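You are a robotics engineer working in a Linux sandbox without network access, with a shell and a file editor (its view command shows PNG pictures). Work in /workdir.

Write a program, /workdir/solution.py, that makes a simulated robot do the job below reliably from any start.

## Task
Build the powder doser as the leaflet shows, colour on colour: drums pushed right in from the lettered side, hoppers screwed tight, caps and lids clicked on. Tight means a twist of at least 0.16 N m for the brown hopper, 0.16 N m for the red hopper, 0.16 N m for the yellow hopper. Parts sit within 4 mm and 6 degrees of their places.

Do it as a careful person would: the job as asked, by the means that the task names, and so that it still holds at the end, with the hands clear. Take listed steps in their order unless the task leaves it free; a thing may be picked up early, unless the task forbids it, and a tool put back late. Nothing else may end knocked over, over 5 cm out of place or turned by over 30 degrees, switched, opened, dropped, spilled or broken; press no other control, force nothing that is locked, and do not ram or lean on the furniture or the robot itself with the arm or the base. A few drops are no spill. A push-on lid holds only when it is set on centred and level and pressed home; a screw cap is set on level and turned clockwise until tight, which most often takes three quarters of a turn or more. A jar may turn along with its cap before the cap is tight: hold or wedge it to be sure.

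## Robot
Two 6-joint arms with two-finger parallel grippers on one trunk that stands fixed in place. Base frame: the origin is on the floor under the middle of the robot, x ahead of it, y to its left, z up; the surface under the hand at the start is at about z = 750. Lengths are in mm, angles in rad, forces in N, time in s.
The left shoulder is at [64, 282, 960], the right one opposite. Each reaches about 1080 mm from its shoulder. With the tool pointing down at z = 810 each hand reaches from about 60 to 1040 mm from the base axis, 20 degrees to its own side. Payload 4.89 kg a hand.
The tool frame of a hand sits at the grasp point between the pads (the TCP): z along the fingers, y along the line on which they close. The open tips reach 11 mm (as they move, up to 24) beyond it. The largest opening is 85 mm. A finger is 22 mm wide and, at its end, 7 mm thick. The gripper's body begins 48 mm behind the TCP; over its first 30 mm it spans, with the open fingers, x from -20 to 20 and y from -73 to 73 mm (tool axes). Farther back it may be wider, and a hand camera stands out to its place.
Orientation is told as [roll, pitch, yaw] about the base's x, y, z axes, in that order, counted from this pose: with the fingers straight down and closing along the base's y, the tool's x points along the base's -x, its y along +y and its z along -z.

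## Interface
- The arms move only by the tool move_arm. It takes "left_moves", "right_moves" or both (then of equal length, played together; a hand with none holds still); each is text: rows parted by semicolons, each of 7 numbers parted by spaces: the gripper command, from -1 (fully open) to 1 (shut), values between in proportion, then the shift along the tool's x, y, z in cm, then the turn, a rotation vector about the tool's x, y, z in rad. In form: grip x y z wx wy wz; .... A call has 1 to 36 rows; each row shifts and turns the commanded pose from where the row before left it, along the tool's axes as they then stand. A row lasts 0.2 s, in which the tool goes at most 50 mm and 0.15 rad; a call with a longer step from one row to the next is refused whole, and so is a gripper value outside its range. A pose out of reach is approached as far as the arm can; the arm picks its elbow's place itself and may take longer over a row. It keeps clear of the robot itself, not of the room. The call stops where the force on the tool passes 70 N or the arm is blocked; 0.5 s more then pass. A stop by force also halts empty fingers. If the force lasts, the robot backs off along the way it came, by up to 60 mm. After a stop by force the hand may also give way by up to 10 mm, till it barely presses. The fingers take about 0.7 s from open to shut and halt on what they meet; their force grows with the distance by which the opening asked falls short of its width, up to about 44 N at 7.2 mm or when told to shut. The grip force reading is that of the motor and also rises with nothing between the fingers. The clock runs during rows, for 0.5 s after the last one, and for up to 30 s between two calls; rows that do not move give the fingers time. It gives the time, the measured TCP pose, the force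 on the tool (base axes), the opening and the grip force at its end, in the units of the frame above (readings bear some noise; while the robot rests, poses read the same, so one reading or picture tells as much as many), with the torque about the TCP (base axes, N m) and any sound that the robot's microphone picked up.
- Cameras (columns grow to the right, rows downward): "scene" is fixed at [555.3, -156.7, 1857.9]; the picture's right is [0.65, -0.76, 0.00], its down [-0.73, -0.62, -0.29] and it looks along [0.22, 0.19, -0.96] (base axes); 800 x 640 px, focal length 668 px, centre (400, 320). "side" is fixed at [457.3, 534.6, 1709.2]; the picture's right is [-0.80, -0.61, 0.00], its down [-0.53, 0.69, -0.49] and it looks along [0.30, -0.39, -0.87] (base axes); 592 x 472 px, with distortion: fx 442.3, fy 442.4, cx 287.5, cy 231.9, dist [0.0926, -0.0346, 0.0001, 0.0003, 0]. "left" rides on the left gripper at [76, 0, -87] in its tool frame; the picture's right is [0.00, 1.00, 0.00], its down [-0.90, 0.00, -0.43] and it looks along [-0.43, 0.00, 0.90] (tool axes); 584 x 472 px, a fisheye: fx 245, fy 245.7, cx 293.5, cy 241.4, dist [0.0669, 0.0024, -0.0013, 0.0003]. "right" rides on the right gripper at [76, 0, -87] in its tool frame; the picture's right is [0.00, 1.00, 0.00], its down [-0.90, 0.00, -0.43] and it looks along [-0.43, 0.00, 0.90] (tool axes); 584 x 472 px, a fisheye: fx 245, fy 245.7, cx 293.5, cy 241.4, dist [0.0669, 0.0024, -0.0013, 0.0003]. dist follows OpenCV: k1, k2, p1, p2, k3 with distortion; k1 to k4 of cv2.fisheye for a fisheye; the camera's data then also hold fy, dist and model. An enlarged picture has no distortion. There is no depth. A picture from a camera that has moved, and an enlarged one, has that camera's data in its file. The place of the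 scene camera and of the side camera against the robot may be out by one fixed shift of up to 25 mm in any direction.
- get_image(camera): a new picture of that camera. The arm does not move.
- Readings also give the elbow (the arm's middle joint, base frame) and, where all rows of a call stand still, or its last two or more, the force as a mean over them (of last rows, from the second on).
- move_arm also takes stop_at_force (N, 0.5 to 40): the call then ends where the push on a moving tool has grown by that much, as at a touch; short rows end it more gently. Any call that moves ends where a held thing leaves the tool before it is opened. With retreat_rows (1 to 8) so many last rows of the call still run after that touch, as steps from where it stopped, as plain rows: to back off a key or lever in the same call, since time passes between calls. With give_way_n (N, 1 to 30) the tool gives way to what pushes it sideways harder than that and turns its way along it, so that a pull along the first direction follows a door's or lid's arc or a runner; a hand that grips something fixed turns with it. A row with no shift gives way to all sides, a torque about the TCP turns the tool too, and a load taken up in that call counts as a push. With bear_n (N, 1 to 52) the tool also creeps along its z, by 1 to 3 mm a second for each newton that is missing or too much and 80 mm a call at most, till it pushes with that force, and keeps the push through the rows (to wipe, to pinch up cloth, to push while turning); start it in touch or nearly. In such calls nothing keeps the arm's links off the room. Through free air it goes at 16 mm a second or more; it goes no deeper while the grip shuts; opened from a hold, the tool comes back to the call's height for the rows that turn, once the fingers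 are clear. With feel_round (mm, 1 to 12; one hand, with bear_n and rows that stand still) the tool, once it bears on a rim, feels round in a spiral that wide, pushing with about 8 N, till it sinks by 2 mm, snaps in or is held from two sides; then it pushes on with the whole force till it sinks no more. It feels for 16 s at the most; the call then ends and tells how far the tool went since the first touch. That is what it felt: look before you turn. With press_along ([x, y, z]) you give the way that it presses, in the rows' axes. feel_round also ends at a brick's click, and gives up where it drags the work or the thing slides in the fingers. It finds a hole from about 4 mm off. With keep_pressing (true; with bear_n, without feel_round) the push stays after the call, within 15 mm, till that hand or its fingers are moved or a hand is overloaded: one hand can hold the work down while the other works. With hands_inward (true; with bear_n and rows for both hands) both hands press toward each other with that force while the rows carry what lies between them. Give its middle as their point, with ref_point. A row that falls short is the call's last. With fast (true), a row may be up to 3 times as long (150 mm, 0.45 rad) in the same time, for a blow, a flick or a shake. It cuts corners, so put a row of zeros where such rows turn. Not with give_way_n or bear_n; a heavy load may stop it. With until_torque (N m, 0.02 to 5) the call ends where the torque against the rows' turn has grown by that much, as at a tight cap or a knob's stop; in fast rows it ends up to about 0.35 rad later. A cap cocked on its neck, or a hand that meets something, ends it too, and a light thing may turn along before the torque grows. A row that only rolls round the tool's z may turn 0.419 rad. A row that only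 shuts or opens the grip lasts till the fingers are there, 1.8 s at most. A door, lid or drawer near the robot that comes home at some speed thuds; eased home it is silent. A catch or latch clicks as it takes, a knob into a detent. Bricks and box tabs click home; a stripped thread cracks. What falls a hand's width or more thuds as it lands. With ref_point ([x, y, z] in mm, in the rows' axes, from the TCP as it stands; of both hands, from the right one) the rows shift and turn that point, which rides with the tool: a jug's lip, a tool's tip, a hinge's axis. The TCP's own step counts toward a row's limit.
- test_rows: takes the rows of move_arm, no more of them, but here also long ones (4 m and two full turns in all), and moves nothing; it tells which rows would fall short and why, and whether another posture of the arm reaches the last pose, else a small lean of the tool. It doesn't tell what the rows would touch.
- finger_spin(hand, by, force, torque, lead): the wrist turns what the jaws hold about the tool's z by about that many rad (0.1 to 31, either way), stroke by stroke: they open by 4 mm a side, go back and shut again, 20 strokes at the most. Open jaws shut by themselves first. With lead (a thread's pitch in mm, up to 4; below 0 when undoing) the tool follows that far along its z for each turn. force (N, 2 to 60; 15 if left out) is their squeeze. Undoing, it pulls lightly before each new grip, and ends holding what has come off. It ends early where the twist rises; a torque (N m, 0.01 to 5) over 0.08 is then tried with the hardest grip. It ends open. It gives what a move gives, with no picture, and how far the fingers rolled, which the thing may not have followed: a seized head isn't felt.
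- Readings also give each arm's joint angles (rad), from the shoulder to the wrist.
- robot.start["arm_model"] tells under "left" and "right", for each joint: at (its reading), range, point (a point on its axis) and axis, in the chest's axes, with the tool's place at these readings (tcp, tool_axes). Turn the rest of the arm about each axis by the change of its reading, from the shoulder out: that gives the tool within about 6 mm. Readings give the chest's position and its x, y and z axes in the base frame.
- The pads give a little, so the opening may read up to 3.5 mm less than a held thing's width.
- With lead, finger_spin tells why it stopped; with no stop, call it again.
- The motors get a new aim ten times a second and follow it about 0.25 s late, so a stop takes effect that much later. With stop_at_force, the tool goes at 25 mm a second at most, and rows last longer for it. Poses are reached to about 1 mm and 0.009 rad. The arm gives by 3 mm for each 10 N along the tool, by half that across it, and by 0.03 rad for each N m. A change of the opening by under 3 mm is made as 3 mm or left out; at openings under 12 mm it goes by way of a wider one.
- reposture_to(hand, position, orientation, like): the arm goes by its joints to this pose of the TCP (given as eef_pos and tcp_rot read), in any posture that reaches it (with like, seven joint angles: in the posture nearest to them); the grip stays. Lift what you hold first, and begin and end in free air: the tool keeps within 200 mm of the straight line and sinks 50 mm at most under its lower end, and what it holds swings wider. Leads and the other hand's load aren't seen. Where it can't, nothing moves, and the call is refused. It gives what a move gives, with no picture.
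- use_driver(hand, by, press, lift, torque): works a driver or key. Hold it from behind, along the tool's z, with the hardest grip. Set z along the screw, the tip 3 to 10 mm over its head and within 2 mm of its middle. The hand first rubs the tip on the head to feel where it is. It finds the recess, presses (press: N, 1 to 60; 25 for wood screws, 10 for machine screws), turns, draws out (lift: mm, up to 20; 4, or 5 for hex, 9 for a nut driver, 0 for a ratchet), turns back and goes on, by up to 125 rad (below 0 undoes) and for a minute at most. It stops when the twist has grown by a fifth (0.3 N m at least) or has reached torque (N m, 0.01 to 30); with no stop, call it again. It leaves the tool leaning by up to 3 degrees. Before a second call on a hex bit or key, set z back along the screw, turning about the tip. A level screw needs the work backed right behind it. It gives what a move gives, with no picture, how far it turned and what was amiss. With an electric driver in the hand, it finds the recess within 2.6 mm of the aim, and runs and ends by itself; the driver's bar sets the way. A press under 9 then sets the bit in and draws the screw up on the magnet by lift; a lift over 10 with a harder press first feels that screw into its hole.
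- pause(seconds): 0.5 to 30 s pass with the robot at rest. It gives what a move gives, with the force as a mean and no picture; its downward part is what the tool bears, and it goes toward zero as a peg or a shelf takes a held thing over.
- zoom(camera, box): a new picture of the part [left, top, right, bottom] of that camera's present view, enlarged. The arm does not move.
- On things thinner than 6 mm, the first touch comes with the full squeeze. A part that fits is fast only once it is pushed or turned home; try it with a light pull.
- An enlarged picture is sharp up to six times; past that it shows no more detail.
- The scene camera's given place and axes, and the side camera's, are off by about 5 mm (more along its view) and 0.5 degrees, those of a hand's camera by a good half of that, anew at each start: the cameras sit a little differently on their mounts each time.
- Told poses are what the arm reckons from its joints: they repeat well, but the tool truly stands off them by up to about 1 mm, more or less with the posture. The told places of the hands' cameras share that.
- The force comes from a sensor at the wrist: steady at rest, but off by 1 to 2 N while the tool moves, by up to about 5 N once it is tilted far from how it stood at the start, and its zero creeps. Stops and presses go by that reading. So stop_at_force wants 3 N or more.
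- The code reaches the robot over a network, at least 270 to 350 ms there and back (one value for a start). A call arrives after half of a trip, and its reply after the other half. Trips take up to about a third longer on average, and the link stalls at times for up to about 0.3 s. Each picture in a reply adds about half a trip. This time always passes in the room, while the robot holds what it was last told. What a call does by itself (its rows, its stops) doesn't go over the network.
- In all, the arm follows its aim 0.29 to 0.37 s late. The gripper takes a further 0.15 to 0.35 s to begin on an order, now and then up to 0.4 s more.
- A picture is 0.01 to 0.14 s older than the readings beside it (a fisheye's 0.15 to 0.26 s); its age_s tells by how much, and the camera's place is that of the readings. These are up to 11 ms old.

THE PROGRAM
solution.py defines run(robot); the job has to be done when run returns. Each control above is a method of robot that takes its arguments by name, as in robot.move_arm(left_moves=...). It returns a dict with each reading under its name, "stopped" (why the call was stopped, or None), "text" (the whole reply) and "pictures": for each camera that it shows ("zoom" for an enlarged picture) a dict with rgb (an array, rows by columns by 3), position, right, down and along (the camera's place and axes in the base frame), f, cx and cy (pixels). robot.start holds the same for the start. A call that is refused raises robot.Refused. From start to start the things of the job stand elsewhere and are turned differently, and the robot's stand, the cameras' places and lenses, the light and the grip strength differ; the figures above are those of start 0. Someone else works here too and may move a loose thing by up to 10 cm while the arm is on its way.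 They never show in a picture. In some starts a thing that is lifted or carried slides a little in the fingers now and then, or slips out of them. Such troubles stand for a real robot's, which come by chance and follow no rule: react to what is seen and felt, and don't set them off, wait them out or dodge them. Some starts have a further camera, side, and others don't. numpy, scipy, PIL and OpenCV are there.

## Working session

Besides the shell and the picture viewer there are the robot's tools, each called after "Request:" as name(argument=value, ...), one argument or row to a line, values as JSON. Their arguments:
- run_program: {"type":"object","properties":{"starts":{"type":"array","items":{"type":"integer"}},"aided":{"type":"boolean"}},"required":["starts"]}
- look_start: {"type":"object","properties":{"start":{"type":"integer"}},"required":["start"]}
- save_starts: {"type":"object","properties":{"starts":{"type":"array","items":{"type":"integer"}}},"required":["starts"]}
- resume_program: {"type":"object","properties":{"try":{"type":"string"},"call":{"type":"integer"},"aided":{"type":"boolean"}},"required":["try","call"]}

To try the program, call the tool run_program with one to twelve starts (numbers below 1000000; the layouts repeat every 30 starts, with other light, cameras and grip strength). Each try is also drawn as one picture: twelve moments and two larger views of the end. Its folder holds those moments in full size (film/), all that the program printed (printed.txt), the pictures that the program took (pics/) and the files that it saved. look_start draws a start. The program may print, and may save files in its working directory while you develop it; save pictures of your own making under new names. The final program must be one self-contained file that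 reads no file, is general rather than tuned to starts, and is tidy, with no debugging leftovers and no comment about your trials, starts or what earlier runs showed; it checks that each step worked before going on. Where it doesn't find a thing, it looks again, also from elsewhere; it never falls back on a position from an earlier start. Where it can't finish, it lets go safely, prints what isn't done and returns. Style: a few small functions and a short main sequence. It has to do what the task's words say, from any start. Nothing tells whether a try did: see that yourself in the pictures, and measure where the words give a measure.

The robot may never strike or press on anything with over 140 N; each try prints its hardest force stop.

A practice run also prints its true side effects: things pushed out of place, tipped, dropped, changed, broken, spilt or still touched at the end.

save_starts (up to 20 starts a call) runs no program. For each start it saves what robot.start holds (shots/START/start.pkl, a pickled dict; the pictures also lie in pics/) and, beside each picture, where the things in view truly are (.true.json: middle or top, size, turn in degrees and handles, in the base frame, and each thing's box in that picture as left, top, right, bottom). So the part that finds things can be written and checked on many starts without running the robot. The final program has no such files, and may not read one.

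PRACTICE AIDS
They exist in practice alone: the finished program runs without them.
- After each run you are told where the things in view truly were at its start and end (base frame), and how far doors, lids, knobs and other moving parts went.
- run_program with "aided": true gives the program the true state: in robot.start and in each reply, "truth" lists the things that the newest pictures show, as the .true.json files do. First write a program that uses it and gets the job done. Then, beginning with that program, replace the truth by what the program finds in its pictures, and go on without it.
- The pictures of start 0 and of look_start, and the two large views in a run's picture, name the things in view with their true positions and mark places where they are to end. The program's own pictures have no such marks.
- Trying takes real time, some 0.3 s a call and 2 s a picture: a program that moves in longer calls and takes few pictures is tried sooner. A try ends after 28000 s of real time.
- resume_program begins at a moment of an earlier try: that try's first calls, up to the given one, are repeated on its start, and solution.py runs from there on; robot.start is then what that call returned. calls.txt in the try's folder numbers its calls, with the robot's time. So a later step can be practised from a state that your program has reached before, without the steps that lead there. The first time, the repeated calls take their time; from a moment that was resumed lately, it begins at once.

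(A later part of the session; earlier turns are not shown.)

```bash
cd /workdir; cat dev/src/40_vision.py dev/src/45_stereo.py
```

```text
# ---------------------------------------------------------------- seeing


TABLE = 750.0
PLAN_HEIGHT, PLAN_CELL, SLANTS = TABLE + 20, 2.0, 8
# Middle and spread of log(red / green), log(green / blue) and log(brightness), with white at 0.
PAINTS = {"slate": ((0.0, 0.0, -0.8), (0.1, 0.1, 0.35)), "beech": ((0.25, 0.38, -0.25), (0.08, 0.12, 0.45)),
          "white": ((0.02, 0.04, -0.1), (0.08, 0.1, 0.6)), "black": ((0.03, 0.03, -1.4), (0.13, 0.15, 0.4)),
          "brown": ((0.43, 0.3, -0.8), (0.14, 0.15, 0.5)), "red": ((1.0, 0.14, -0.4), (0.28, 0.16, 0.7)),
          "yellow": ((0.17, 1.15, -0.2), (0.13, 0.38, 0.7))}


def likeness(colours, paint):
    """How well colours agree with a paint, from 0 to 1."""
    r, g, b = np.moveaxis(np.log(colours + 0.02), -1, 0)
    tones = r - g, g - b, np.maximum(r, np.maximum(g, b))
    return np.exp(-0.5 * sum(((tone - middle) / spread) ** 2 for tone, middle, spread in zip(tones, *PAINTS[paint])))


def camera_pose(picture):
    axes = np.c_[picture["right"], picture["down"], picture["along"]]
    return pose(picture["position"], Rotation.from_matrix(axes).as_matrix())


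def sample(image, pixels):
    if not len(pixels):
        return np.zeros(pixels.shape[:-1] + image.shape[2:], np.float32)
    maps = pixels.reshape(len(pixels), -1, 2).astype(np.float32)
    found = cv2.remap(image, maps, None, cv2.INTER_LINEAR, borderMode=cv2.BORDER_CONSTANT)
    return found.reshape(pixels.shape[:-1] + image.shape[2:]).astype(np.float32)


class Camera:
    """A hand camera: its place on the gripper as told, the correction found for that, its colour cast."""

    def __init__(self, told):
        self.told, self.fix, self.cast = told, np.eye(4), np.ones(3)

    @property
    def mount(self):
        return self.told @ self.fix

    def balance(self, views):
        """Takes the colour cast from the bright parts of its views."""
        colours = np.vstack([view.image[::8, ::8].reshape(-1, 3) / view.white for view in views])
        bright = colours[colours.min(1) > 0.6]
        self.cast = np.median(bright / bright.max(1, keepdims=True), 0)


class View:
    """A picture from a hand camera, with the gripper masked out."""

    def __init__(self, picture, camera, gap):
        self.camera, self.told = camera, camera_pose(picture)
        self.f, self.centre = picture["f"], np.array([picture["cx"], picture["cy"]]) - 0.5
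        self.image = cv2.GaussianBlur(picture["rgb"].astype(np.uint16) * 256, (0, 0), 0.8)
        self.free = np.zeros(self.image.shape[:2], np.uint8)
        self.free[3:-3, 3:-3] = 1
        tool = self.told @ inv(camera.told)
        for low, high in [*hand_boxes(gap)[:8], np.array([(-20, -42, -100), (20, 42, -54)])]:
            self.blank(apply(tool, grid(*np.c_[low - 1.5, high + 1.5])))
        self.white = np.percentile(self.image[::6, ::6].max(-1), 85)
        self.screens = []

    def blank(self, points):
        """Leaves out the part of the picture that these points span."""
        cv2.fillConvexPoly(self.free, cv2.convexHull(self.project(points).clip(-9999, 9999).astype(np.int32)), 0)

    def behind(self, screens):
        """The same view, knowing of solids that may stand in the way."""
        view = copy(self)
        view.screens = screens
        vars(view).pop("plan", None)
        return view

    @property
    def pose(self):
        return self.told @ self.camera.fix

    @property
    def eye(self):
        return self.pose[:3, 3]

    def project(self, points):
        p = apply(inv(self.pose), points)
        return self.f * p[..., :2] / np.maximum(p[..., 2:], 1) + self.centre

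    def sees(self, points):
        seen = sample(self.free, self.project(points)) > 0
        for solid, T in self.screens:
            seen[seen] = ~solid.hides(apply(inv(T), points[seen]), apply(inv(T), self.eye))
        return seen

    def colours(self, points):
        """Colours at points, with white at about 1."""
        return sample(self.image, self.project(points)) / (self.white * self.camera.cast).astype(np.float32)

    def flatten(self, points):
        """Where the rays through points meet the level plane of the plan."""
        eye = self.eye
        return eye[:2] + (points[..., :2] - eye[:2]) * (eye[2] - PLAN_HEIGHT) / (eye[2] - points[..., 2:])

    def level(self, image, corner, cell, shape, height):
        """The image as it would lie on a level plane; rows go along x."""
        K = np.array([[self.f, 0, self.centre[0]], [0, self.f, self.centre[1]], [0, 0, 1]])
        plane = np.array([[0, cell, corner[0]], [cell, 0, corner[1]], [0, 0, height], [0, 0, 1]])
        return cv2.warpPerspective(image, K @ inv(self.pose)[:3] @ plane, tuple(map(int, shape[::-1])),
                                   flags=cv2.INTER_LINEAR | cv2.WARP_INVERSE_MAP)

    @cached_property
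    def plan(self):
        """The picture laid flat, as maps of edges by their slant and of paints; and the maps' corner."""
        rays = np.c_[(grid(*[(0, len(self.free))] * 2) - self.centre) / self.f, np.ones(4)] @ self.pose[:3, :3].T
        rays[:, 2] = np.minimum(rays[:, 2], -0.6 * norm(rays[:, :2], axis=1))
        ground = self.flatten(self.eye + rays)
        where = ground.min(0), PLAN_CELL / 2, np.ceil(np.ptp(ground, axis=0) / PLAN_CELL) * 2, PLAN_HEIGHT
        blur = 0.4 * self.f / (self.eye[2] - PLAN_HEIGHT)
        image = cv2.GaussianBlur(self.image, (0, 0), blur) if blur > 0.8 else self.image
        colours = self.level(image, *where) / (self.white * self.camera.cast).astype(np.float32)
        free = cv2.erode(self.level(self.free, *where), np.ones((5, 5)), borderValue=0)
        logs = np.log(colours + 0.15)
        gx, gy = (cv2.Sobel(logs, -1, *order, scale=1 / 8) for order in ((0, 1), (1, 0)))
        xx, yy, xy = (np.einsum("ijk,ijk->ij", a, b) for a, b in ((gx, gx), (gy, gy), (gx, gy)))
        sharp = np.maximum(xx + yy - cv2.blur(xx + yy, (5, 5)), 0)
        strength = free * sharp / (sharp + 0.025 ** 2)
        slant = np.arctan2(-2 * xy, yy - xx + 1e-12)
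        maps = [2 * cv2.GaussianBlur(strength * (np.cos(slant - a) + 0.3 * np.cos(2 * (slant - a))), (0, 0), 2.0)
                [::2, ::2] for a in around(SLANTS).astype(np.float32)]
        maps += [free[::2, ::2] * likeness(colours[::2, ::2], paint) for paint in PAINTS]
        return np.pad((np.clip(maps, -1, 1) * 100).astype(np.int8), [(0, 0), (1, 1), (1, 1)]), where[0] - PLAN_CELL

    def hints(self, paint, point, radius):
        """Whether there is some of a paint, and something with edges, round a point."""
        maps, corner = self.plan
        (i, j), (k, l) = ((self.flatten(point) - corner + [[-radius], [radius]]) / PLAN_CELL).clip(0).astype(int)
        window = maps[:, i:k, j:l]
        return min(np.sum(window[SLANTS + list(PAINTS).index(paint)] > 50), np.sum(window[:SLANTS] > 35) / 3) > 20

    def match(self, solid, paint, turns, spots):
        """How well the solid suits the picture at each spot (rows) in each turn (columns)."""
        maps, corner = self.plan
        middle = spots.mean(0)
        placed = pose(middle) @ turns
        points, tangents, faces = solid.sketches(apply(inv(placed), self.eye[None])[:, 0])
        edges = self.flatten(apply(placed, points))
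        slants = np.rint(heading(self.flatten(apply(placed, points + tangents)) - edges) * SLANTS / np.pi) % SLANTS
        layers = np.c_[slants, np.full(faces.shape[:2], SLANTS + list(PAINTS).index(paint))].astype(int)
        cells = np.rint((np.hstack([edges, self.flatten(apply(placed, faces))]) - corner) / PLAN_CELL).astype(int)
        steps = np.rint((self.flatten(spots + placed[0, :3, :3] @ solid.middle + turns[0, :3, 3])
                         - self.flatten(apply(placed[0], solid.middle))) / PLAN_CELL).astype(int)
        low, high = cells.min((0, 1)) + steps.min(0), cells.max((0, 1)) + steps.max(0) + 1
        rows, columns = (np.arange(a, b).clip(0, n - 1) for a, b, n in zip(low, high, maps.shape[1:]))
        window = maps[:, rows[:, None], columns]
        strides = np.array([len(columns), 1])
        index = (layers * window[0].size + (cells - low) @ strides)[..., None] + steps @ strides
        values = window.ravel().take(index)
        return values[:, :48].sum(1, dtype=np.int16).T / 4800, values[:, 48:].sum(1, dtype=np.int16).T / 1600

    def edges_near(self, points, tangents, reach):
        """For each model edge point: the way across it, how far that way a pictured edge lies, its strength."""
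        rays = points - self.eye
        across = unit(np.cross(rays, tangents))
        pixel = np.median(rays @ self.pose[:3, 2]) / self.f
        width = max(reach, 2 * pixel)
        step = max(pixel / 2, width / 16)
        offsets = step * np.arange(-int(width / step) - 2, int(width / step) + 3)
        middle = self.project(points)
        sideways, along = ((self.project(points + 0.1 * v) - middle) * 10 for v in (across, tangents))
        strip = middle[:, None] + offsets[:, None] * sideways[:, None]
        colours = sum(sample(self.image, strip + k * 2 * unit(along)[:, None]) for k in (-1, 0, 1)) / (3 * self.white)
        slope = norm(colours[:, 2:] - colours[:, :-2], axis=-1) / (colours[:, 1:-1].mean(-1) + 0.15)
        before, here, after = slope[:, :-2], slope[:, 1:-1], slope[:, 2:]
        strength = ((here > before) & (here >= after)) * here ** 2 / (here ** 2 + 0.04 ** 2)
        best = np.arange(len(points)), (strength * np.exp(-1.4 * (offsets[2:-2] / width) ** 2)).argmax(1)
        fraction = (before - after)[best] / np.minimum(2 * (before - 2 * here + after)[best], -1e-6)
        seen = (sample(self.free, strip[:, [0, -1]]) > 0).all(1)
        return across, offsets[2:-2][best[1]] + step * fraction.clip(-1, 1), strength[best] * seen, width


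def outline(solid, T, view):
    """The solid's edges that the view can see, in the solid's own frame."""
    eye = apply(inv(T), view.eye)
    points, tangents = solid.seen_edges(eye, 3 * norm(eye - solid.middle) / view.f)
    seen = view.sees(apply(T, points + 1.5 * unit(eye - points))) & (angle_between(tangents, points - eye) > 0.2)
    return points[seen], tangents[seen]


def misfit(solid, T, view, edges, reach):
    """Weighted offsets of pictured edges from the model's, with the points and ways that they act along."""
    points = apply(T, edges[0])
    across, offset, strength, width = view.edges_near(points, edges[1] @ T[:3, :3].T, reach)
    weight = np.sqrt(strength / (1 + (2.5 * offset / width) ** 2))
    return points, across * weight[:, None], offset * weight


def nudge(twist, about):
    """The motion by a shift and a turn (in mm at 30 mm from the point `about`)."""
    return pose(about + twist[:3]) @ turn(twist[3:], 1 / 30) @ pose(-about)


def levers(points, ways, about):
    return np.c_[ways, np.cross(points - about, ways) / 30]


def springs(shifts, turns, R=np.eye(3)):
    """How stiffly a fit is tied to its guess, along and about the axes R."""
    axes = np.kron(np.eye(2), R)
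    return axes @ np.diag([*shifts, *turns]) @ axes.T


def fit(solid, guess, views, reaches=(3, 2, 1.2, 0.7), stiffness=np.eye(6) * 0.1):
    """Moves a solid from a guess until its edges lie on those in the pictures."""
    T, moved = guess, np.zeros(6)
    for reach in reaches:
        outlines = [(view, outline(solid, T, view)) for view in views]
        for _ in range(2):
            middle = apply(T, solid.middle)
            H, b = stiffness + np.eye(6), -stiffness @ moved
            for points, ways, offsets in (misfit(solid, T, v, e, reach) for v, e in outlines if len(e[0]) > 5):
                J = levers(points, ways, middle)
                H, b = H + J.T @ J, b + J.T @ offsets
            twist = np.linalg.solve(H, b)
            T, moved = nudge(twist, middle) @ T, moved + twist
    return T


def support(solid, T, views):
    """How well the pictures bear out each of the solid's visible edge points, from 0 to 1."""
    shares = [np.zeros(10)]
    for view in views:
        points, tangents = outline(solid, T, view)
        if len(points) > 5:
            _, offset, strength, width = view.edges_near(apply(T, points), tangents @ T[:3, :3].T, 1.2)
            shares.append(strength * np.exp(-(2 * offset / width) ** 2))
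    return np.concatenate(shares)


def best_fit(solid, guesses, views, **options):
    """The best fit from several guesses, and its support; the first guess is kept unless another is clearly better."""
    fits = [fit(solid, T, views, **options) for T in guesses]
    shares = [support(solid, T, views) for T in fits]
    merits = [share.sum() / np.sqrt(len(share)) for share in shares]
    best = np.argmax([1.07 * merits[0], *merits[1:]])
    return fits[best], shares[best].mean()


def calibrate(camera, solid, T, views):
    """Finds the camera's true place on its gripper from views of one solid; returns the solid's pose."""
    for reach in (5, 4, 3, 2, 1.2, 0.7, 0.5):
        outlines = [(view, outline(solid, T, view)) for view in views]
        for _ in range(3):
            middle = apply(T, solid.middle)
            H, b = np.eye(12), np.zeros(12)
            for view, edges in outlines:
                points, ways, offsets = misfit(solid, T, view, edges, reach)
                own = levers(apply(inv(view.pose), points), ways @ view.pose[:3, :3], 0)
                J = np.c_[levers(points, ways, middle), -own]
                H, b = H + J.T @ J, b + J.T @ offsets
            twist = np.linalg.solve(H, b)
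            T, camera.fix = nudge(twist[:6], middle) @ T, camera.fix @ nudge(twist[6:], np.zeros(3))
    return T


def best_views(views, point, solid, count):
    """The views that would best show a solid at a point: all of it, large, and from above."""
    ball = point + min(0.7 * solid.radius, 60) * np.vstack([np.eye(3), -np.eye(3), np.zeros(3)])
    rated = [(v.sees(ball).mean() ** 3 * v.f * (v.eye - point)[2] / norm(v.eye - point) ** 2, v) for v in views]
    rated.sort(key=lambda pair: -pair[0])
    return [view for rating, view in rated[:count] if rating > 0.25 * rated[0][0]]


def painted(solid, paint, T, views):
    """The share of the solid's visible faces that show its paint."""
    shares = [np.zeros(3)]
    for view in views:
        points = apply(T, solid.seen_skin(apply(inv(T), view.eye), 80))
        shares.append(likeness(view.colours(points), paint)[view.sees(points)])
    return np.concatenate(shares).mean()


def tilted(solid, T):
    """A pose tipped every way, by as much as lifts the solid's rim 10 mm, or by 0.28 at the most."""
    middle = pose(apply(T, solid.middle))
    hull = apply(inv(middle) @ T, solid.hull)
    axes = [turn(Z, a)[:3, 0] for a in around(8) + heading(T[:3, 1])]
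    return [middle @ turn(axis, min(0.28, 10 / np.cross(axis, hull)[:, 2].max())) @ inv(middle) @ T for axis in axes]


def best_match(solid, paint, turns, spots, views):
    edges, faces = np.mean([view.match(solid, paint, turns, spots) for view in views], 0)
    scores = (edges + 0.03) * (faces + 0.1)
    spot, k = np.unravel_index(scores.argmax(), scores.shape)
    return scores[spot, k], pose(spots[spot]) @ turns[k]


def rate(solid, paint, T, views):
    return support(solid, T, views).mean() * np.sqrt(painted(solid, paint, T, views))


def trust(part, T, views):
    """How well pictures bear out a part at a pose: mostly by its edges, as sheen can hide its paint."""
    colour = min(4 * painted(part.solid, part.paint, T, views), 1)
    return support(part.solid, T, views).mean() * np.sqrt(colour) / (0.75 if part.solid.glass else 1)


def merit(solid, paint, T, views):
    """Like the rating, but it gains by explaining more of the pictures."""
    shares = support(solid, T, views)
    return shares.sum() * np.sqrt(painted(solid, paint, T, views) / len(shares))


def rematch(solid, paint, guess, views):
    """The best match near a rough pose."""
    middle = apply(guess, solid.middle)
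    spots = middle + grid(*[range(-6, 7, 2)] * 2, range(-9, 10, 3))
    turns = [turn(Z, k * 3 / solid.radius) @ pose(-middle) @ guess for k in (-1, 0, 1)]
    return best_match(solid, paint, np.array(turns), spots, views)


def polish(kind, paint, guess, views, rounds=3):
    """The best pose near a guess and its rating; tries the part's twins, tilts and other heights too."""
    solid = kind.solid

    def likeliest(starts, count):
        return [T for _, T in sorted((rematch(solid, paint, T, views) for T in starts), key=lambda m: -m[0])[:count]]

    def winner(starts):
        fits = [fit(solid, T, views, (3, 1.5, 0.8)) for T in starts]
        return max(((merit(solid, paint, T, views), T) for T in fits), key=lambda pair: pair[0])

    best, T = winner([guess] + likeliest([guess @ twin for twin in kind.twins], 1))
    for _ in range(rounds):
        middle = pose(apply(T, solid.middle))
        level = min(kind.turns, key=lambda rest: norm(rest[2, :3] - T[2, :3]))
        starts = [shift(z=dz) @ middle @ swing(T[:3, :3] @ level[2, :3], Z) @ inv(middle) @ T
                  for dz in (-5, 5)]
        starts += likeliest([T @ twin for twin in kind.twins[1:]], 2)
        starts += likeliest([tipped for U in [T] + starts[2:3] for tipped in tilted(solid, U)], 3)
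        score, found = winner(starts)
        if score > best:
            T = found
        if score < 1.03 * best:
            break
        best = score
    return rate(solid, paint, T, views), T


def leading(solid, rated, count):
    """The best of some rated poses that lie apart."""
    kept = []
    for rating, T in sorted(rated, key=lambda pair: -pair[0]):
        if len(kept) < count and all(norm(apply(T - U, solid.middle)) > 12 for _, U in kept):
            kept.append((rating, T))
    return kept


def sightings(kind, paint, views, area, count):
    """Rated poses at which the views show such a part within a rectangle of the table, best first."""
    solid = kind.solid
    tile = grid(*[spaced(-24, 24, 4)] * 2, (-20, -9))
    rough = []
    for middle in grid(*(spaced(low, high, 48) for low, high in area.T), [PLAN_HEIGHT]):
        near = best_views(views, middle, solid, 4)
        if near and np.mean([view.hints(paint, middle, 20 + solid.radius / 2) for view in near]) >= 0.5:
            rough.append(best_match(solid, paint, kind.turns, tile + middle, near))
    found = leading(solid, rough, 8 * count)
    for keep, refine in ((3 * count + 1, partial(rematch, solid, paint)),
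                         (count + 2, partial(polish, kind, paint, rounds=0)), (count + 2, partial(polish, kind, paint))):
        rated = []
        for _, guess in found:
            near = best_views(views, apply(guess, solid.middle), solid, 4) or views[:1]
            rating, T = refine(guess, near)
            rated.append((rating * min(len(near) / 3, 1), T))
        found = leading(solid, rated, keep)
    return found


def grain(view):
    """A small copy of a view that keeps only its local contrast, and the power of that."""
    small = cv2.resize(view.image, None, fx=0.25, fy=0.25, interpolation=cv2.INTER_AREA) / view.white
    logs = np.log(small + 0.15).astype(np.float32)
    detail = logs - cv2.GaussianBlur(logs, (0, 0), 2.0)
    power = cv2.blur(np.sum(detail ** 2, -1), (5, 5)) + 0.0008
    return np.dstack([detail, power]) * cv2.erode(view.free, np.ones((17, 17)), borderValue=1)[2::4, 2::4, None]


def sweep(view, others, grains):
    """For each pixel of a view's grain, the height at which the other views agree with it; 0 where that is unclear."""
    def lens(v, z):
        K = np.array([[v.f, 0, v.centre[0] - 1.5], [0, v.f, v.centre[1] - 1.5], [0, 0, 4]])
        return K @ inv(v.pose)[:3] @ np.array([[1, 0, 0], [0, 1, 0], [0, 0, z], [0, 0, 1]])

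    own, heights, scores = grains[view], np.arange(TABLE - 30, TABLE + 280, 5.0), []
    for z in heights:
        seen = [cv2.warpPerspective(grains[v], lens(view, z) @ inv(lens(v, z)), own.shape[1::-1]) for v in others]
        alike = [cv2.blur(cv2.transform(own * s, np.array([[2.0, 2, 2, 0]])), (5, 5)) / (own + s + 1e-4)[..., 3]
                 for s in seen]
        scores.append(np.sort(alike, 0)[-3:].mean(0))
    scores = np.array(scores)
    level, best = scores.argmax(0), scores.max(0)
    rival = np.where(np.abs(np.arange(len(heights))[:, None, None] - level) > 3, scores, 0).max(0)
    slope = sum(np.sum(np.gradient(own[..., :3], axis=k) ** 2, -1) for k in (0, 1))
    return heights[level] * ((best > 0.4) & (best > rival + 0.1) & (slope > cv2.blur(slope, (5, 5))))


def cloud_of(view, heights):
    rows, columns = np.nonzero(heights)
    rays = np.c_[(np.c_[columns, rows] * 4 + 1.5 - view.centre) / view.f, np.ones(len(rows))] @ view.pose[:3, :3].T
    return view.eye + rays * ((heights[rows, columns] - view.eye[2]) / rays[:, 2])[:, None]


def sees_past(view, heights, points):
    """Which points lie in front of what a view has found there."""
    found = np.pad(cv2.dilate(heights, np.ones((5, 5))), 1)
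    columns, rows = np.clip(np.rint((view.project(points) + 2.5) / 4), 0, np.subtract(found.shape[::-1], 1)).T
    height = found[rows.astype(int), columns.astype(int)]
    return (height > 0) & (height < points[:, 2] - 15)


def stereo(views, known):
    """Points on whatever stands on the table, apart from the known points, where several views agree on them."""
    grains = {view: grain(view) for view in views}
    sweeps = {view: sweep(view, sorted(views, key=lambda v: norm(v.eye - view.eye))[1:6], grains) for view in views}
    clouds = [cloud_of(*swept) for swept in sweeps.items()]
    points, flat = np.vstack(clouds), [1, 1, 0.4]
    votes = sum(np.isfinite(cKDTree(cloud).query(points, distance_upper_bound=6)[0]) for cloud in clouds if len(cloud))
    vetoes = sum(sees_past(*swept, points) for swept in sweeps.items())
    unknown = cKDTree(known * flat).query(points * flat, distance_upper_bound=9)[0] > 8
    points = points[(votes >= np.maximum(vetoes, 2)) & unknown]
    tree = cKDTree(points)
    near, far = (tree.query_ball_point(points, radius, return_length=True) for radius in (8, 25))
    return points[(near >= 6) & (far >= 50)]
```

```bash
cd /workdir; cat dev/src/50_map.py dev/src/55_bench.py
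```

```text
# ---------------------------------------------------------------- the table


class Relief:
    """A map of heights, and the risk of being at a place near them."""

    CORNER, CELL, SHAPE = np.array([250.0, -850.0]), 2.0, (550, 850)
    # Room kept sideways, room kept above, and the cost of having less.
    MARGINS = ((2, 1.0, 12.0), (4, 2.5, 1.2), (10, 2.5, 0.4), (20, -25.0, 0.4))

    def __init__(self, heights):
        self.heights, self.wider = heights, {}

    @classmethod
    def cells(cls, points):
        index = np.clip(np.rint((points[..., :2] - cls.CORNER) / cls.CELL), 0, np.subtract(cls.SHAPE, 1)).astype(int)
        return index[..., 0], index[..., 1]

    @classmethod
    def of(cls, points):
        heights = np.zeros(cls.SHAPE, np.float32)
        np.maximum.at(heights, cls.cells(points), points[:, 2])
        return cls(heights)

    def grown(self, radius):
        if radius not in self.wider:
            size = 2 * int(radius / self.CELL) + 1
            shape = cv2.MORPH_ELLIPSE if radius < 12 else cv2.MORPH_RECT
            self.wider[radius] = cv2.dilate(self.heights, cv2.getStructuringElement(shape, (size, size)))
        return self.wider[radius]

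    def depth(self, points, radius):
        """How far the deepest of some points lies below the heights within a radius of it."""
        return (self.grown(radius)[self.cells(points)] - points[..., 2]).max(-1)

    def risk(self, points):
        cells, z = self.cells(points), points[..., 2]
        depths = [((self.grown(radius)[cells] - z).max(-1) + room, cost) for radius, room, cost in self.MARGINS]
        return sum(cost * np.clip(depth / 3, 0, 1) for depth, cost in depths) + np.maximum(depths[0][0], 0)


def blanked(view, parts):
    view = view.behind([])
    view.free = view.free.copy()
    for part in parts:
        if view.sees(part.hull[::9]).any():
            view.blank(part.hull[::3])
    return view


def behind(heights):
    """What may stand unseen behind tall things: they are taken to go on rising."""
    tall = cv2.morphologyEx(np.where(heights > TABLE + 85, heights, 0), cv2.MORPH_CLOSE, np.ones((13, 13)))
    tall = cv2.morphologyEx(tall, cv2.MORPH_OPEN, np.ones((1, 5)))
    for _ in range(50):
        tall[1:] = np.maximum(tall[1:], (tall[:-1] + 2 * Relief.CELL) * (tall[:-1] > 0))
    return np.minimum(tall, TABLE + 280)


def chart(views, skyline, parts):
    """The relief of all but the parts, and where the table top is bare."""
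    views, skyline = ([blanked(view, parts) for view in group] for group in (views, skyline))
    bare, board = np.zeros((2, *Relief.SHAPE), np.float32)
    for view in views:
        where = Relief.CORNER, Relief.CELL, Relief.SHAPE, TABLE + 6
        colours = view.level(view.image, *where) / (view.white * view.camera.cast).astype(np.float32)
        free = view.level(cv2.erode(view.free, np.ones((5, 5))), *where)
        bare += free * likeness(colours, "white")
        board += free * likeness(colours, "beech")
    lead = cv2.GaussianBlur(board - bare, (0, 0), 0.7) + 0.03 * cv2.GaussianBlur(board - bare, (0, 0), 8)
    known = np.vstack([part.hull for part in parts])
    tall = stereo(views + skyline, known)
    cloud = np.vstack([stereo(views, known), tall[tall[:, 2] > TABLE + 50]])
    things = cv2.morphologyEx(Relief.of(cloud).heights, cv2.MORPH_CLOSE, np.ones((5, 5)))
    things[things < TABLE + 18] = 0
    heights = np.maximum(np.maximum(things, behind(things)), TABLE + 10 * (lead > 0)).astype(np.float32)
    return heights, (lead < -0.3) & (heights == TABLE)
# ---------------------------------------------------------------- getting about

CLEAR = 50.0  # how far the hand stands off before and after a touch
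WORST = 25.0


class Bench:
    """The table with the kit on it, and the two arms that work there."""

    def __init__(self, robot):
        self.arms = left, right = Arm(robot, "left"), Arm(robot, "right")
        left.other, right.other = right, left
        self.parts, self.refusal = kit(), robot.Refused
        self.plinth, self.bridge = (part for part in self.parts if part.kind in (PLINTH, BRIDGE))
        self.ground, self.bare = np.full(Relief.SHAPE, TABLE, np.float32), np.zeros(Relief.SHAPE, bool)
        self.area = np.array([(420.0, -660.0), (1160.0, 660.0)])  # where on the table parts may lie
        self.origin = None  # where the plinth was first seen
        self.shunned = []  # tool poses at which the hand met something
        self.troubles = 0  # mishaps since the hands were last free

    def others(self, *parts):
        return [part for part in self.parts if part.pose is not None and part not in parts]

    def heights(self, *without):
        """The heights of the parts that lie about or are built in."""
        hulls = [part.hull for part in self.others(*without, *(arm.load for arm in self.arms))]
        return Relief.of(np.vstack([np.zeros(3), *hulls]))

    def relief(self, *without):
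        return Relief(np.maximum(self.ground, self.heights(*without).heights))

    def arm_near(self, point):
        return self.arms[int(point[1] < 0)]

    def guests(self, part):
        return [guest for guest in self.parts if guest.host is part and guest.built]

    def put(self, part, T):
        """Notes a part's pose; what is built on it goes along."""
        for guest in self.guests(part):
            self.put(guest, T @ inv(part.pose) @ guest.pose)
        part.pose = T


def links_depth(posture, relief):
    return relief.depth(posture.links - posture.radii[:, None] * Z, 40)


def effort(bench, arm, tools, widths, relief, clear=CLEAR):
    """How unwelcome it is to bring the hand to each of these poses and away again (inf: impossible)."""
    efforts, steep = np.full(tools.shape[:-2], np.inf), lean(tools) < 1.15
    tools, widths = tools[steep], np.broadcast_to(widths, steep.shape)[steep]
    postures = arm.posture(np.array([tools, tools @ shift(z=-clear), shift(z=0.8 * clear) @ tools]))
    cost = (postures.strain + np.maximum(links_depth(postures, relief), 0) / 5).max(0)
    cost += lean(tools) ** 2 + (np.maximum(-arm.side * tools[:, 1, 3], 0) / 250) ** 2
    for shunned in bench.shunned:
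        cost += 2.0 * (norm((tools - shunned)[:, :3] @ [[60, 0], [0, 0], [0, 60], [1, 1]], axis=(1, 2)) < 40)
    cost[cost > 8] = np.inf
    for width in np.unique(widths):
        points = np.vstack([hand_points(float(width)), hand_points(float(width))[::3] - 30 * Z])
        open_ = np.flatnonzero(np.isfinite(cost) & (widths == width))
        for batch in np.array_split(open_, len(open_) // 150 + 1):
            cost[batch] += relief.risk(apply(tools[batch], points))
    efforts[steep] = cost
    return efforts


def easiest(cost):
    """The index of the least cost."""
    index = np.unravel_index(np.argmin(cost), cost.shape)
    if cost[index] > WORST:
        raise Mishap("there is no safe way to get at it")
    return index


def route_cost(arm, route, points, relief):
    way = [arm.between(a, b, spaced(0, 1, 30 / max(stride(a, b), 1))) for a, b in zip(route, route[1:])]
    weights = np.concatenate([np.full(len(w), stride(a, b) / len(w)) for w, a, b in zip(way, route, route[1:])])
    way = np.vstack(way)
    posture, swept = arm.posture(way), apply(way, points)
    depths = relief.depth(swept, 20) + 20, 10 * (relief.depth(swept, 4) + 3), 5 * links_depth(posture, relief)
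    return weights @ (1 + np.minimum(posture.strain, 1000) + np.maximum(depths, 0).sum(0) / 2)


def travel(bench, arm, goal):
    """Takes the hand and its load to a goal, over and round what stands in the way."""
    if not arm.other.staying and stride(arm.other.pose, arm.other.rest) > 30 and goal is not arm.rest:
        travel(bench, arm.other, arm.other.rest)
    relief, points = bench.relief(), hand_points(float(round(max(arm.gap, arm.opening))))[::2]
    if arm.load:
        load = apply(inv(arm.grip), arm.load.solid.hull[::7])
        points = np.vstack([points, load, load + 35 * Z] if arm.load.doubted else [points, load])
    routes = [[arm.pose, *(shift(min(near - T[0, 3], 0), 0, max(high - T[2, 3], 0)) @ T for T in (arm.pose, goal)), goal]
              for near, high in product((2000, 860, 740, 600), (0, 900, 950, 1000, 1060, 1130))]
    route = min(routes, key=lambda route: route_cost(arm, route, points, relief))
    corners = [T for T, after in zip(route[1:], route[2:]) if min(stride(T, after), stride(T, arm.pose)) > 1]
    arm.go(*corners, goal, step=20 if any(part.doubted and part.built for part in bench.parts) else 45)


# ---------------------------------------------------------------- finding the parts

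AIMS = np.array([aimed(yaw, *tilt) for yaw in around(12)
                 for tilt in [(0, 0), *product((0.3, 0.6, 0.85), (-1.4, -0.7, 0, 0.7, 1.4))]])
SURE, FAIR, POOR = 0.52, 0.42, 0.33  # degrees of trust
# Stations of the hand (x, y, z, forward lean): over the whole table, and close together before its tall back row.
OVERVIEW = [(x, y, 1050, forward) for row, (x, forward) in enumerate(((560, 0), (690, 0), (800, 0.15), (900, 0.45)))
            for y in (525, 375, 225, 75)[::(-1) ** row]]
SKYLINE = [(x, y - stagger, z, forward) for y in range(525, 100, -100)
           for x, stagger, z, forward in ((830, 0, 1100, 0.4), (900, 50, 1050, 0.45), (800, 50, 1050, 0.3))]


def window(arm, half, up):
    """Two points that span a square window of the hand camera's view."""
    return apply(arm.pose @ arm.camera.mount, 100 * np.array([(half, half - up, 1), (-half, -half - up, 1)]))


def facing(arm, aims, point, distance, ahead):
    """Tool poses that have a point in the camera's sight; `ahead` moves it toward the fingers' line."""
    mount = arm.camera.mount
    return pose(point) @ aims @ pose(-mount[:3, 3] - distance * unit(mount[:3, 2] + ahead * Z))


def withdraw(bench):
    for arm in bench.arms:
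        arm.opening = WIDEST
        travel(bench, arm, arm.rest)
    return True


def tour(bench, stations, offset=0.0):
    """Pictures from these stations, each arm taking its own side of the table."""
    views = []
    withdraw(bench)
    for arm, (x, y, z, forward) in product(bench.arms, stations):
        tilt = np.array([forward, arm.side * max(y - 225, 0) / 1200])
        travel(bench, arm, shift(x - offset, arm.side * (y - offset), z) @ aimed(0, norm(tilt), heading(tilt)))
        views.append(arm.picture(window(arm, 0.58, 0.16), 0))
    return views


def adjust_camera(bench, arm, views):
    """Calibrates an arm's camera on the plinth."""
    plinth = bench.plinth
    views = [v for v in views if v.camera is arm.camera and v.sees(plinth.hull).mean() > 0.3]
    for yaw in (0, 1.4, 0.7, -0.7, -1.4):
        aims = np.array([aimed(yaw, tilt, -0.4 * arm.side) for tilt in np.arange(0.35 * (abs(yaw) == 0.7), 1, 0.1)])
        tools = facing(arm, aims, plinth.middle + 60 * arm.side * Y, 240, 1)
        tool = tools[np.argmin(np.maximum(arm.posture(tools).strain, 0.6))]
        travel(bench, arm, tool)
        views.append(arm.picture(window(arm, 0.42, 0.2), 0))
    plinth.pose = calibrate(arm.camera, plinth.solid, plinth.pose, views)
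    arm.go(shift(z=100) @ arm.pose, arm.rest)


def unexplained(bench, part, T):
    """Whether a sighting of a part lies clear of the other parts."""
    hull, middle = apply(T, part.solid.hull), apply(T, part.solid.middle)
    buried = bench.heights(part).grown(2)[Relief.cells(hull)] > hull[:, 2] - 1
    return buried.mean() < 0.4 and all(norm(other.middle - middle) > 20 for other in bench.others(part))


def survey(bench):
    """Finds all parts, and charts what else stands on the table."""
    for offset in (0, 40):
        views = tour(bench, OVERVIEW, offset)
        for arm in bench.arms:
            arm.camera.balance([view for view in views if view.camera is arm.camera])
        found = sightings(PLINTH, bench.plinth.paint, views, bench.area, 1)
        if found and found[0][0] > 0.2:
            break
    else:
        raise Mishap("the plinth is not to be seen")
    bench.plinth.pose = found[0][1]
    bench.origin = bench.plinth.middle
    bench.area[0, 0] = max(bench.area[0, 0], bench.origin[0] - 345)
    for arm in bench.arms:
        adjust_camera(bench, arm, views)
    views = [view.behind([]) for view in views]
    for kind in (BRIDGE, POST, CUP, HOUSING, HOPPER, LID, DRUM, CAP):
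        for paint in dict.fromkeys(part.paint for part in bench.parts if part.kind is kind):
            alike = sorted((p for p in bench.parts if (p.kind, p.paint) == (kind, paint)), key=lambda p: p.station)
            found = sightings(kind, paint, views, bench.area, len(alike))
            found = [T for _, T in found if unexplained(bench, alike[0], T)]
            for part, T in zip(alike, sorted(found[:len(alike)], key=lambda T: T[1, 3])):
                part.pose = T
    views = [view.behind([]) for view in views]
    bench.ground, bench.bare = chart(views, tour(bench, SKYLINE), bench.others())
    return True


def look(bench, arm, point, radius, earlier):
    """A picture of a ball of space, from a side that the earlier ones have not shown."""
    relief, distance = bench.relief(), 170 + 0.9 * radius
    tools = facing(arm, AIMS, point, distance, 0.3)
    rays = unit((tools @ arm.camera.mount)[:, :3, 3] - point)
    sight = point + rays[:, None] * np.linspace(min(radius, 60), distance, 20)[:, None]
    cost = effort(bench, arm, tools, WIDEST, relief, 10) + 4 * (angle_between(rays, Z) - 0.55) ** 2
    cost += np.clip(relief.depth(sight, 4) / 10, 0, 3) + 0.1 * abs(arm.posture(tools).roll - arm.posture(arm.pose).roll)
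    cost += sum(3 * np.exp(-(angle_between(rays, view.eye - point) / 0.6) ** 2) for view in earlier)
    arm.opening = WIDEST
    travel(bench, arm, tools[easiest(cost)])
    return arm.picture(point + radius * Solid.OUTLOOKS)


def screened(bench, part, view):
    """The view, knowing of the other parts that may hide some of this one."""
    sight = np.linspace(part.middle, view.eye, 12)
    return view.behind([(other.solid, other.pose) for other in bench.others(part)
                        if norm(sight - other.middle, axis=1).min() < other.solid.radius + part.solid.radius])


def refit(bench, part, views):
    """Corrects the pose of a part that has stayed where it was; false if the views do not bear that out."""
    guess = levelled(part.pose, part.solid.middle) if part.home else part.pose
    if part.built and len(support(part.solid, guess, views)) < 70:
        return True
    swayed = [shift(x) @ guess for x in (-3.5, 3.5) if part.built and part.host]
    resting = springs((0.1, 0.1, 10), (300, 300, 1 + part.built * (part.solid.radius / 40) ** 4))
    T, _ = best_fit(part.solid, [guess, *swayed], views, reaches=(4, 2.5, 1.5, 1, 0.7), stiffness=resting)
    part.doubted = trust(part, T, views) < POOR or stride(T, guess) > 12
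    if not part.doubted:
        part.pose = T
    return not part.doubted


def glance(bench, arm, part, spot):
    """Takes a last look at a part round one spot of it, from where the hand stands."""
    hull = part.hull[norm(part.hull - spot, axis=1) < 110]
    if not refit(bench, part, [screened(bench, part, arm.picture(hull))]):
        raise Mishap(f"the {part} is not where it was")


def bore_contrast(T, views):
    """How much a housing's bore, if it were there, stands out from the face round it; nan if that face is unseen."""
    y, z = grid(range(-16, 17, 2), range(-14, 15, 2)).T
    points = apply(T, np.c_[np.full(len(y), -21.8), y, z + 17])
    terms, found = np.c_[np.hypot(y, z) < 10.5, y ** 0, y, z, y * y, z * z, y * z], []
    for view in views:
        seen = view.sees(points)
        if seen.mean() > 0.8 and angle_between(points.mean(0) - view.eye, T[:3, 0]) < 1.45:
            shades = np.log(view.colours(points).sum(1) + 0.05)
            found.append(np.linalg.lstsq(terms[seen], shades[seen], rcond=None)[0][0])
    return abs(np.mean(found)) if found else np.nan


def likeliest_twin(bench, part, T, views):
    """The twin of a pose that the views speak for, and whether they tell it from the others."""
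    if part.kind is not HOUSING:
        rivals = [T @ twin for twin in part.kind.twins if norm(rotvec(twin)) > 0.8]
        merits = [merit(part.solid, part.paint, U, views) for U in [T] + rivals]
        return T, merits[0] > 1.03 * max(merits[1:], default=0)
    twins = sorted((T @ twin for twin in part.kind.twins), key=lambda U: stride(U, part.pose))
    if bench.guests(part):
        return twins[0], True
    contrasts = np.nan_to_num([bore_contrast(U, views) for U in twins], nan=0.09)
    return twins[contrasts.argmax()], contrasts.max() > 0.12 or np.sort(contrasts)[-2] < 0.06


def examine(bench, part):
    """Looks closely at the place where a part is thought to be; gives the trust in the best pose there, and that."""
    arm, views = bench.arm_near(part.middle), []
    while len(views) < 4:
        views.append(look(bench, arm, part.middle, part.solid.radius + part.built * part.kind.proud, views))
        if len(views) < 2:
            continue
        if part.built and part.host:
            refit(bench, part.host, [screened(bench, part.host, view) for view in views])
        seen = [screened(bench, part, view) for view in views]
        T, _ = best_fit(part.solid, [part.pose, *part.berths], seen)
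        if part.built and trust(part, T, seen) > SURE and (part.done or part.kind is not HOUSING):
            break
        T, plain = likeliest_twin(bench, part, polish(part.kind, part.paint, T, seen)[1], seen)
        if trust(part, T, seen) < POOR or plain:
            break
    return trust(part, T, seen), T


def search(bench, part):
    """Places where a missing part may be: first round where it was, then all over the table."""
    if part.pose is not None:
        point, views = np.r_[part.middle[:2], PLAN_HEIGHT], []
        for _ in range(4):
            views.append(look(bench, bench.arm_near(point), point, 140 + part.solid.radius / 3, views))
        yield sightings(part.kind, part.paint, views, np.clip(point[:2] + [[-145], [145]], *bench.area), 2)
    yield sightings(part.kind, part.paint, tour(bench, OVERVIEW, 40), bench.area, 3)


def hunt(bench, part, score, best):
    """Looks for a place that suits a part better than the best so far; gives the trust in the winner, and that."""
    before = part.pose
    for places in search(bench, part):
        for guess in [T for rating, T in places if rating > 0.1 and unexplained(bench, part, T)][:2]:
            part.pose = guess
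            try:
                rival, T = examine(bench, part)
            finally:
                part.pose = before
            if rival > max(score, FAIR):
                score, best = rival, T
            if score > SURE:
                break
        if score > (SURE if part.doubted else FAIR):
            break
    return score, best


def locate(bench, part):
    """Finds out just where a part is."""
    score, T = (0, None) if part.pose is None else examine(bench, part)
    if score < (FAIR if part.built else SURE):
        score, T = hunt(bench, part, score, T)
    part.doubted = score < POOR
    if part.doubted:
        raise Mishap(f"the {part} is not to be seen")
    if part.host and part.built and not part.at(T).entered:
        if bench.guests(part):
            part.doubted = True
            raise Mishap(f"the {part} has come loose under other parts")
        part.built = part.done = False
    bench.put(part, T)
    if not part.built:
        under = Relief.of(part.hull).grown(8) > 0
        bench.ground[under] = np.minimum(bench.ground[under], max(part.hull[:, 2].min(), TABLE))
    return True


def relocate(bench, part):
    """Finds a part anew, beginning with the plinth and going up through its hosts."""
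    if part.host:
        relocate(bench, part.host)
    locate(bench, part)
```

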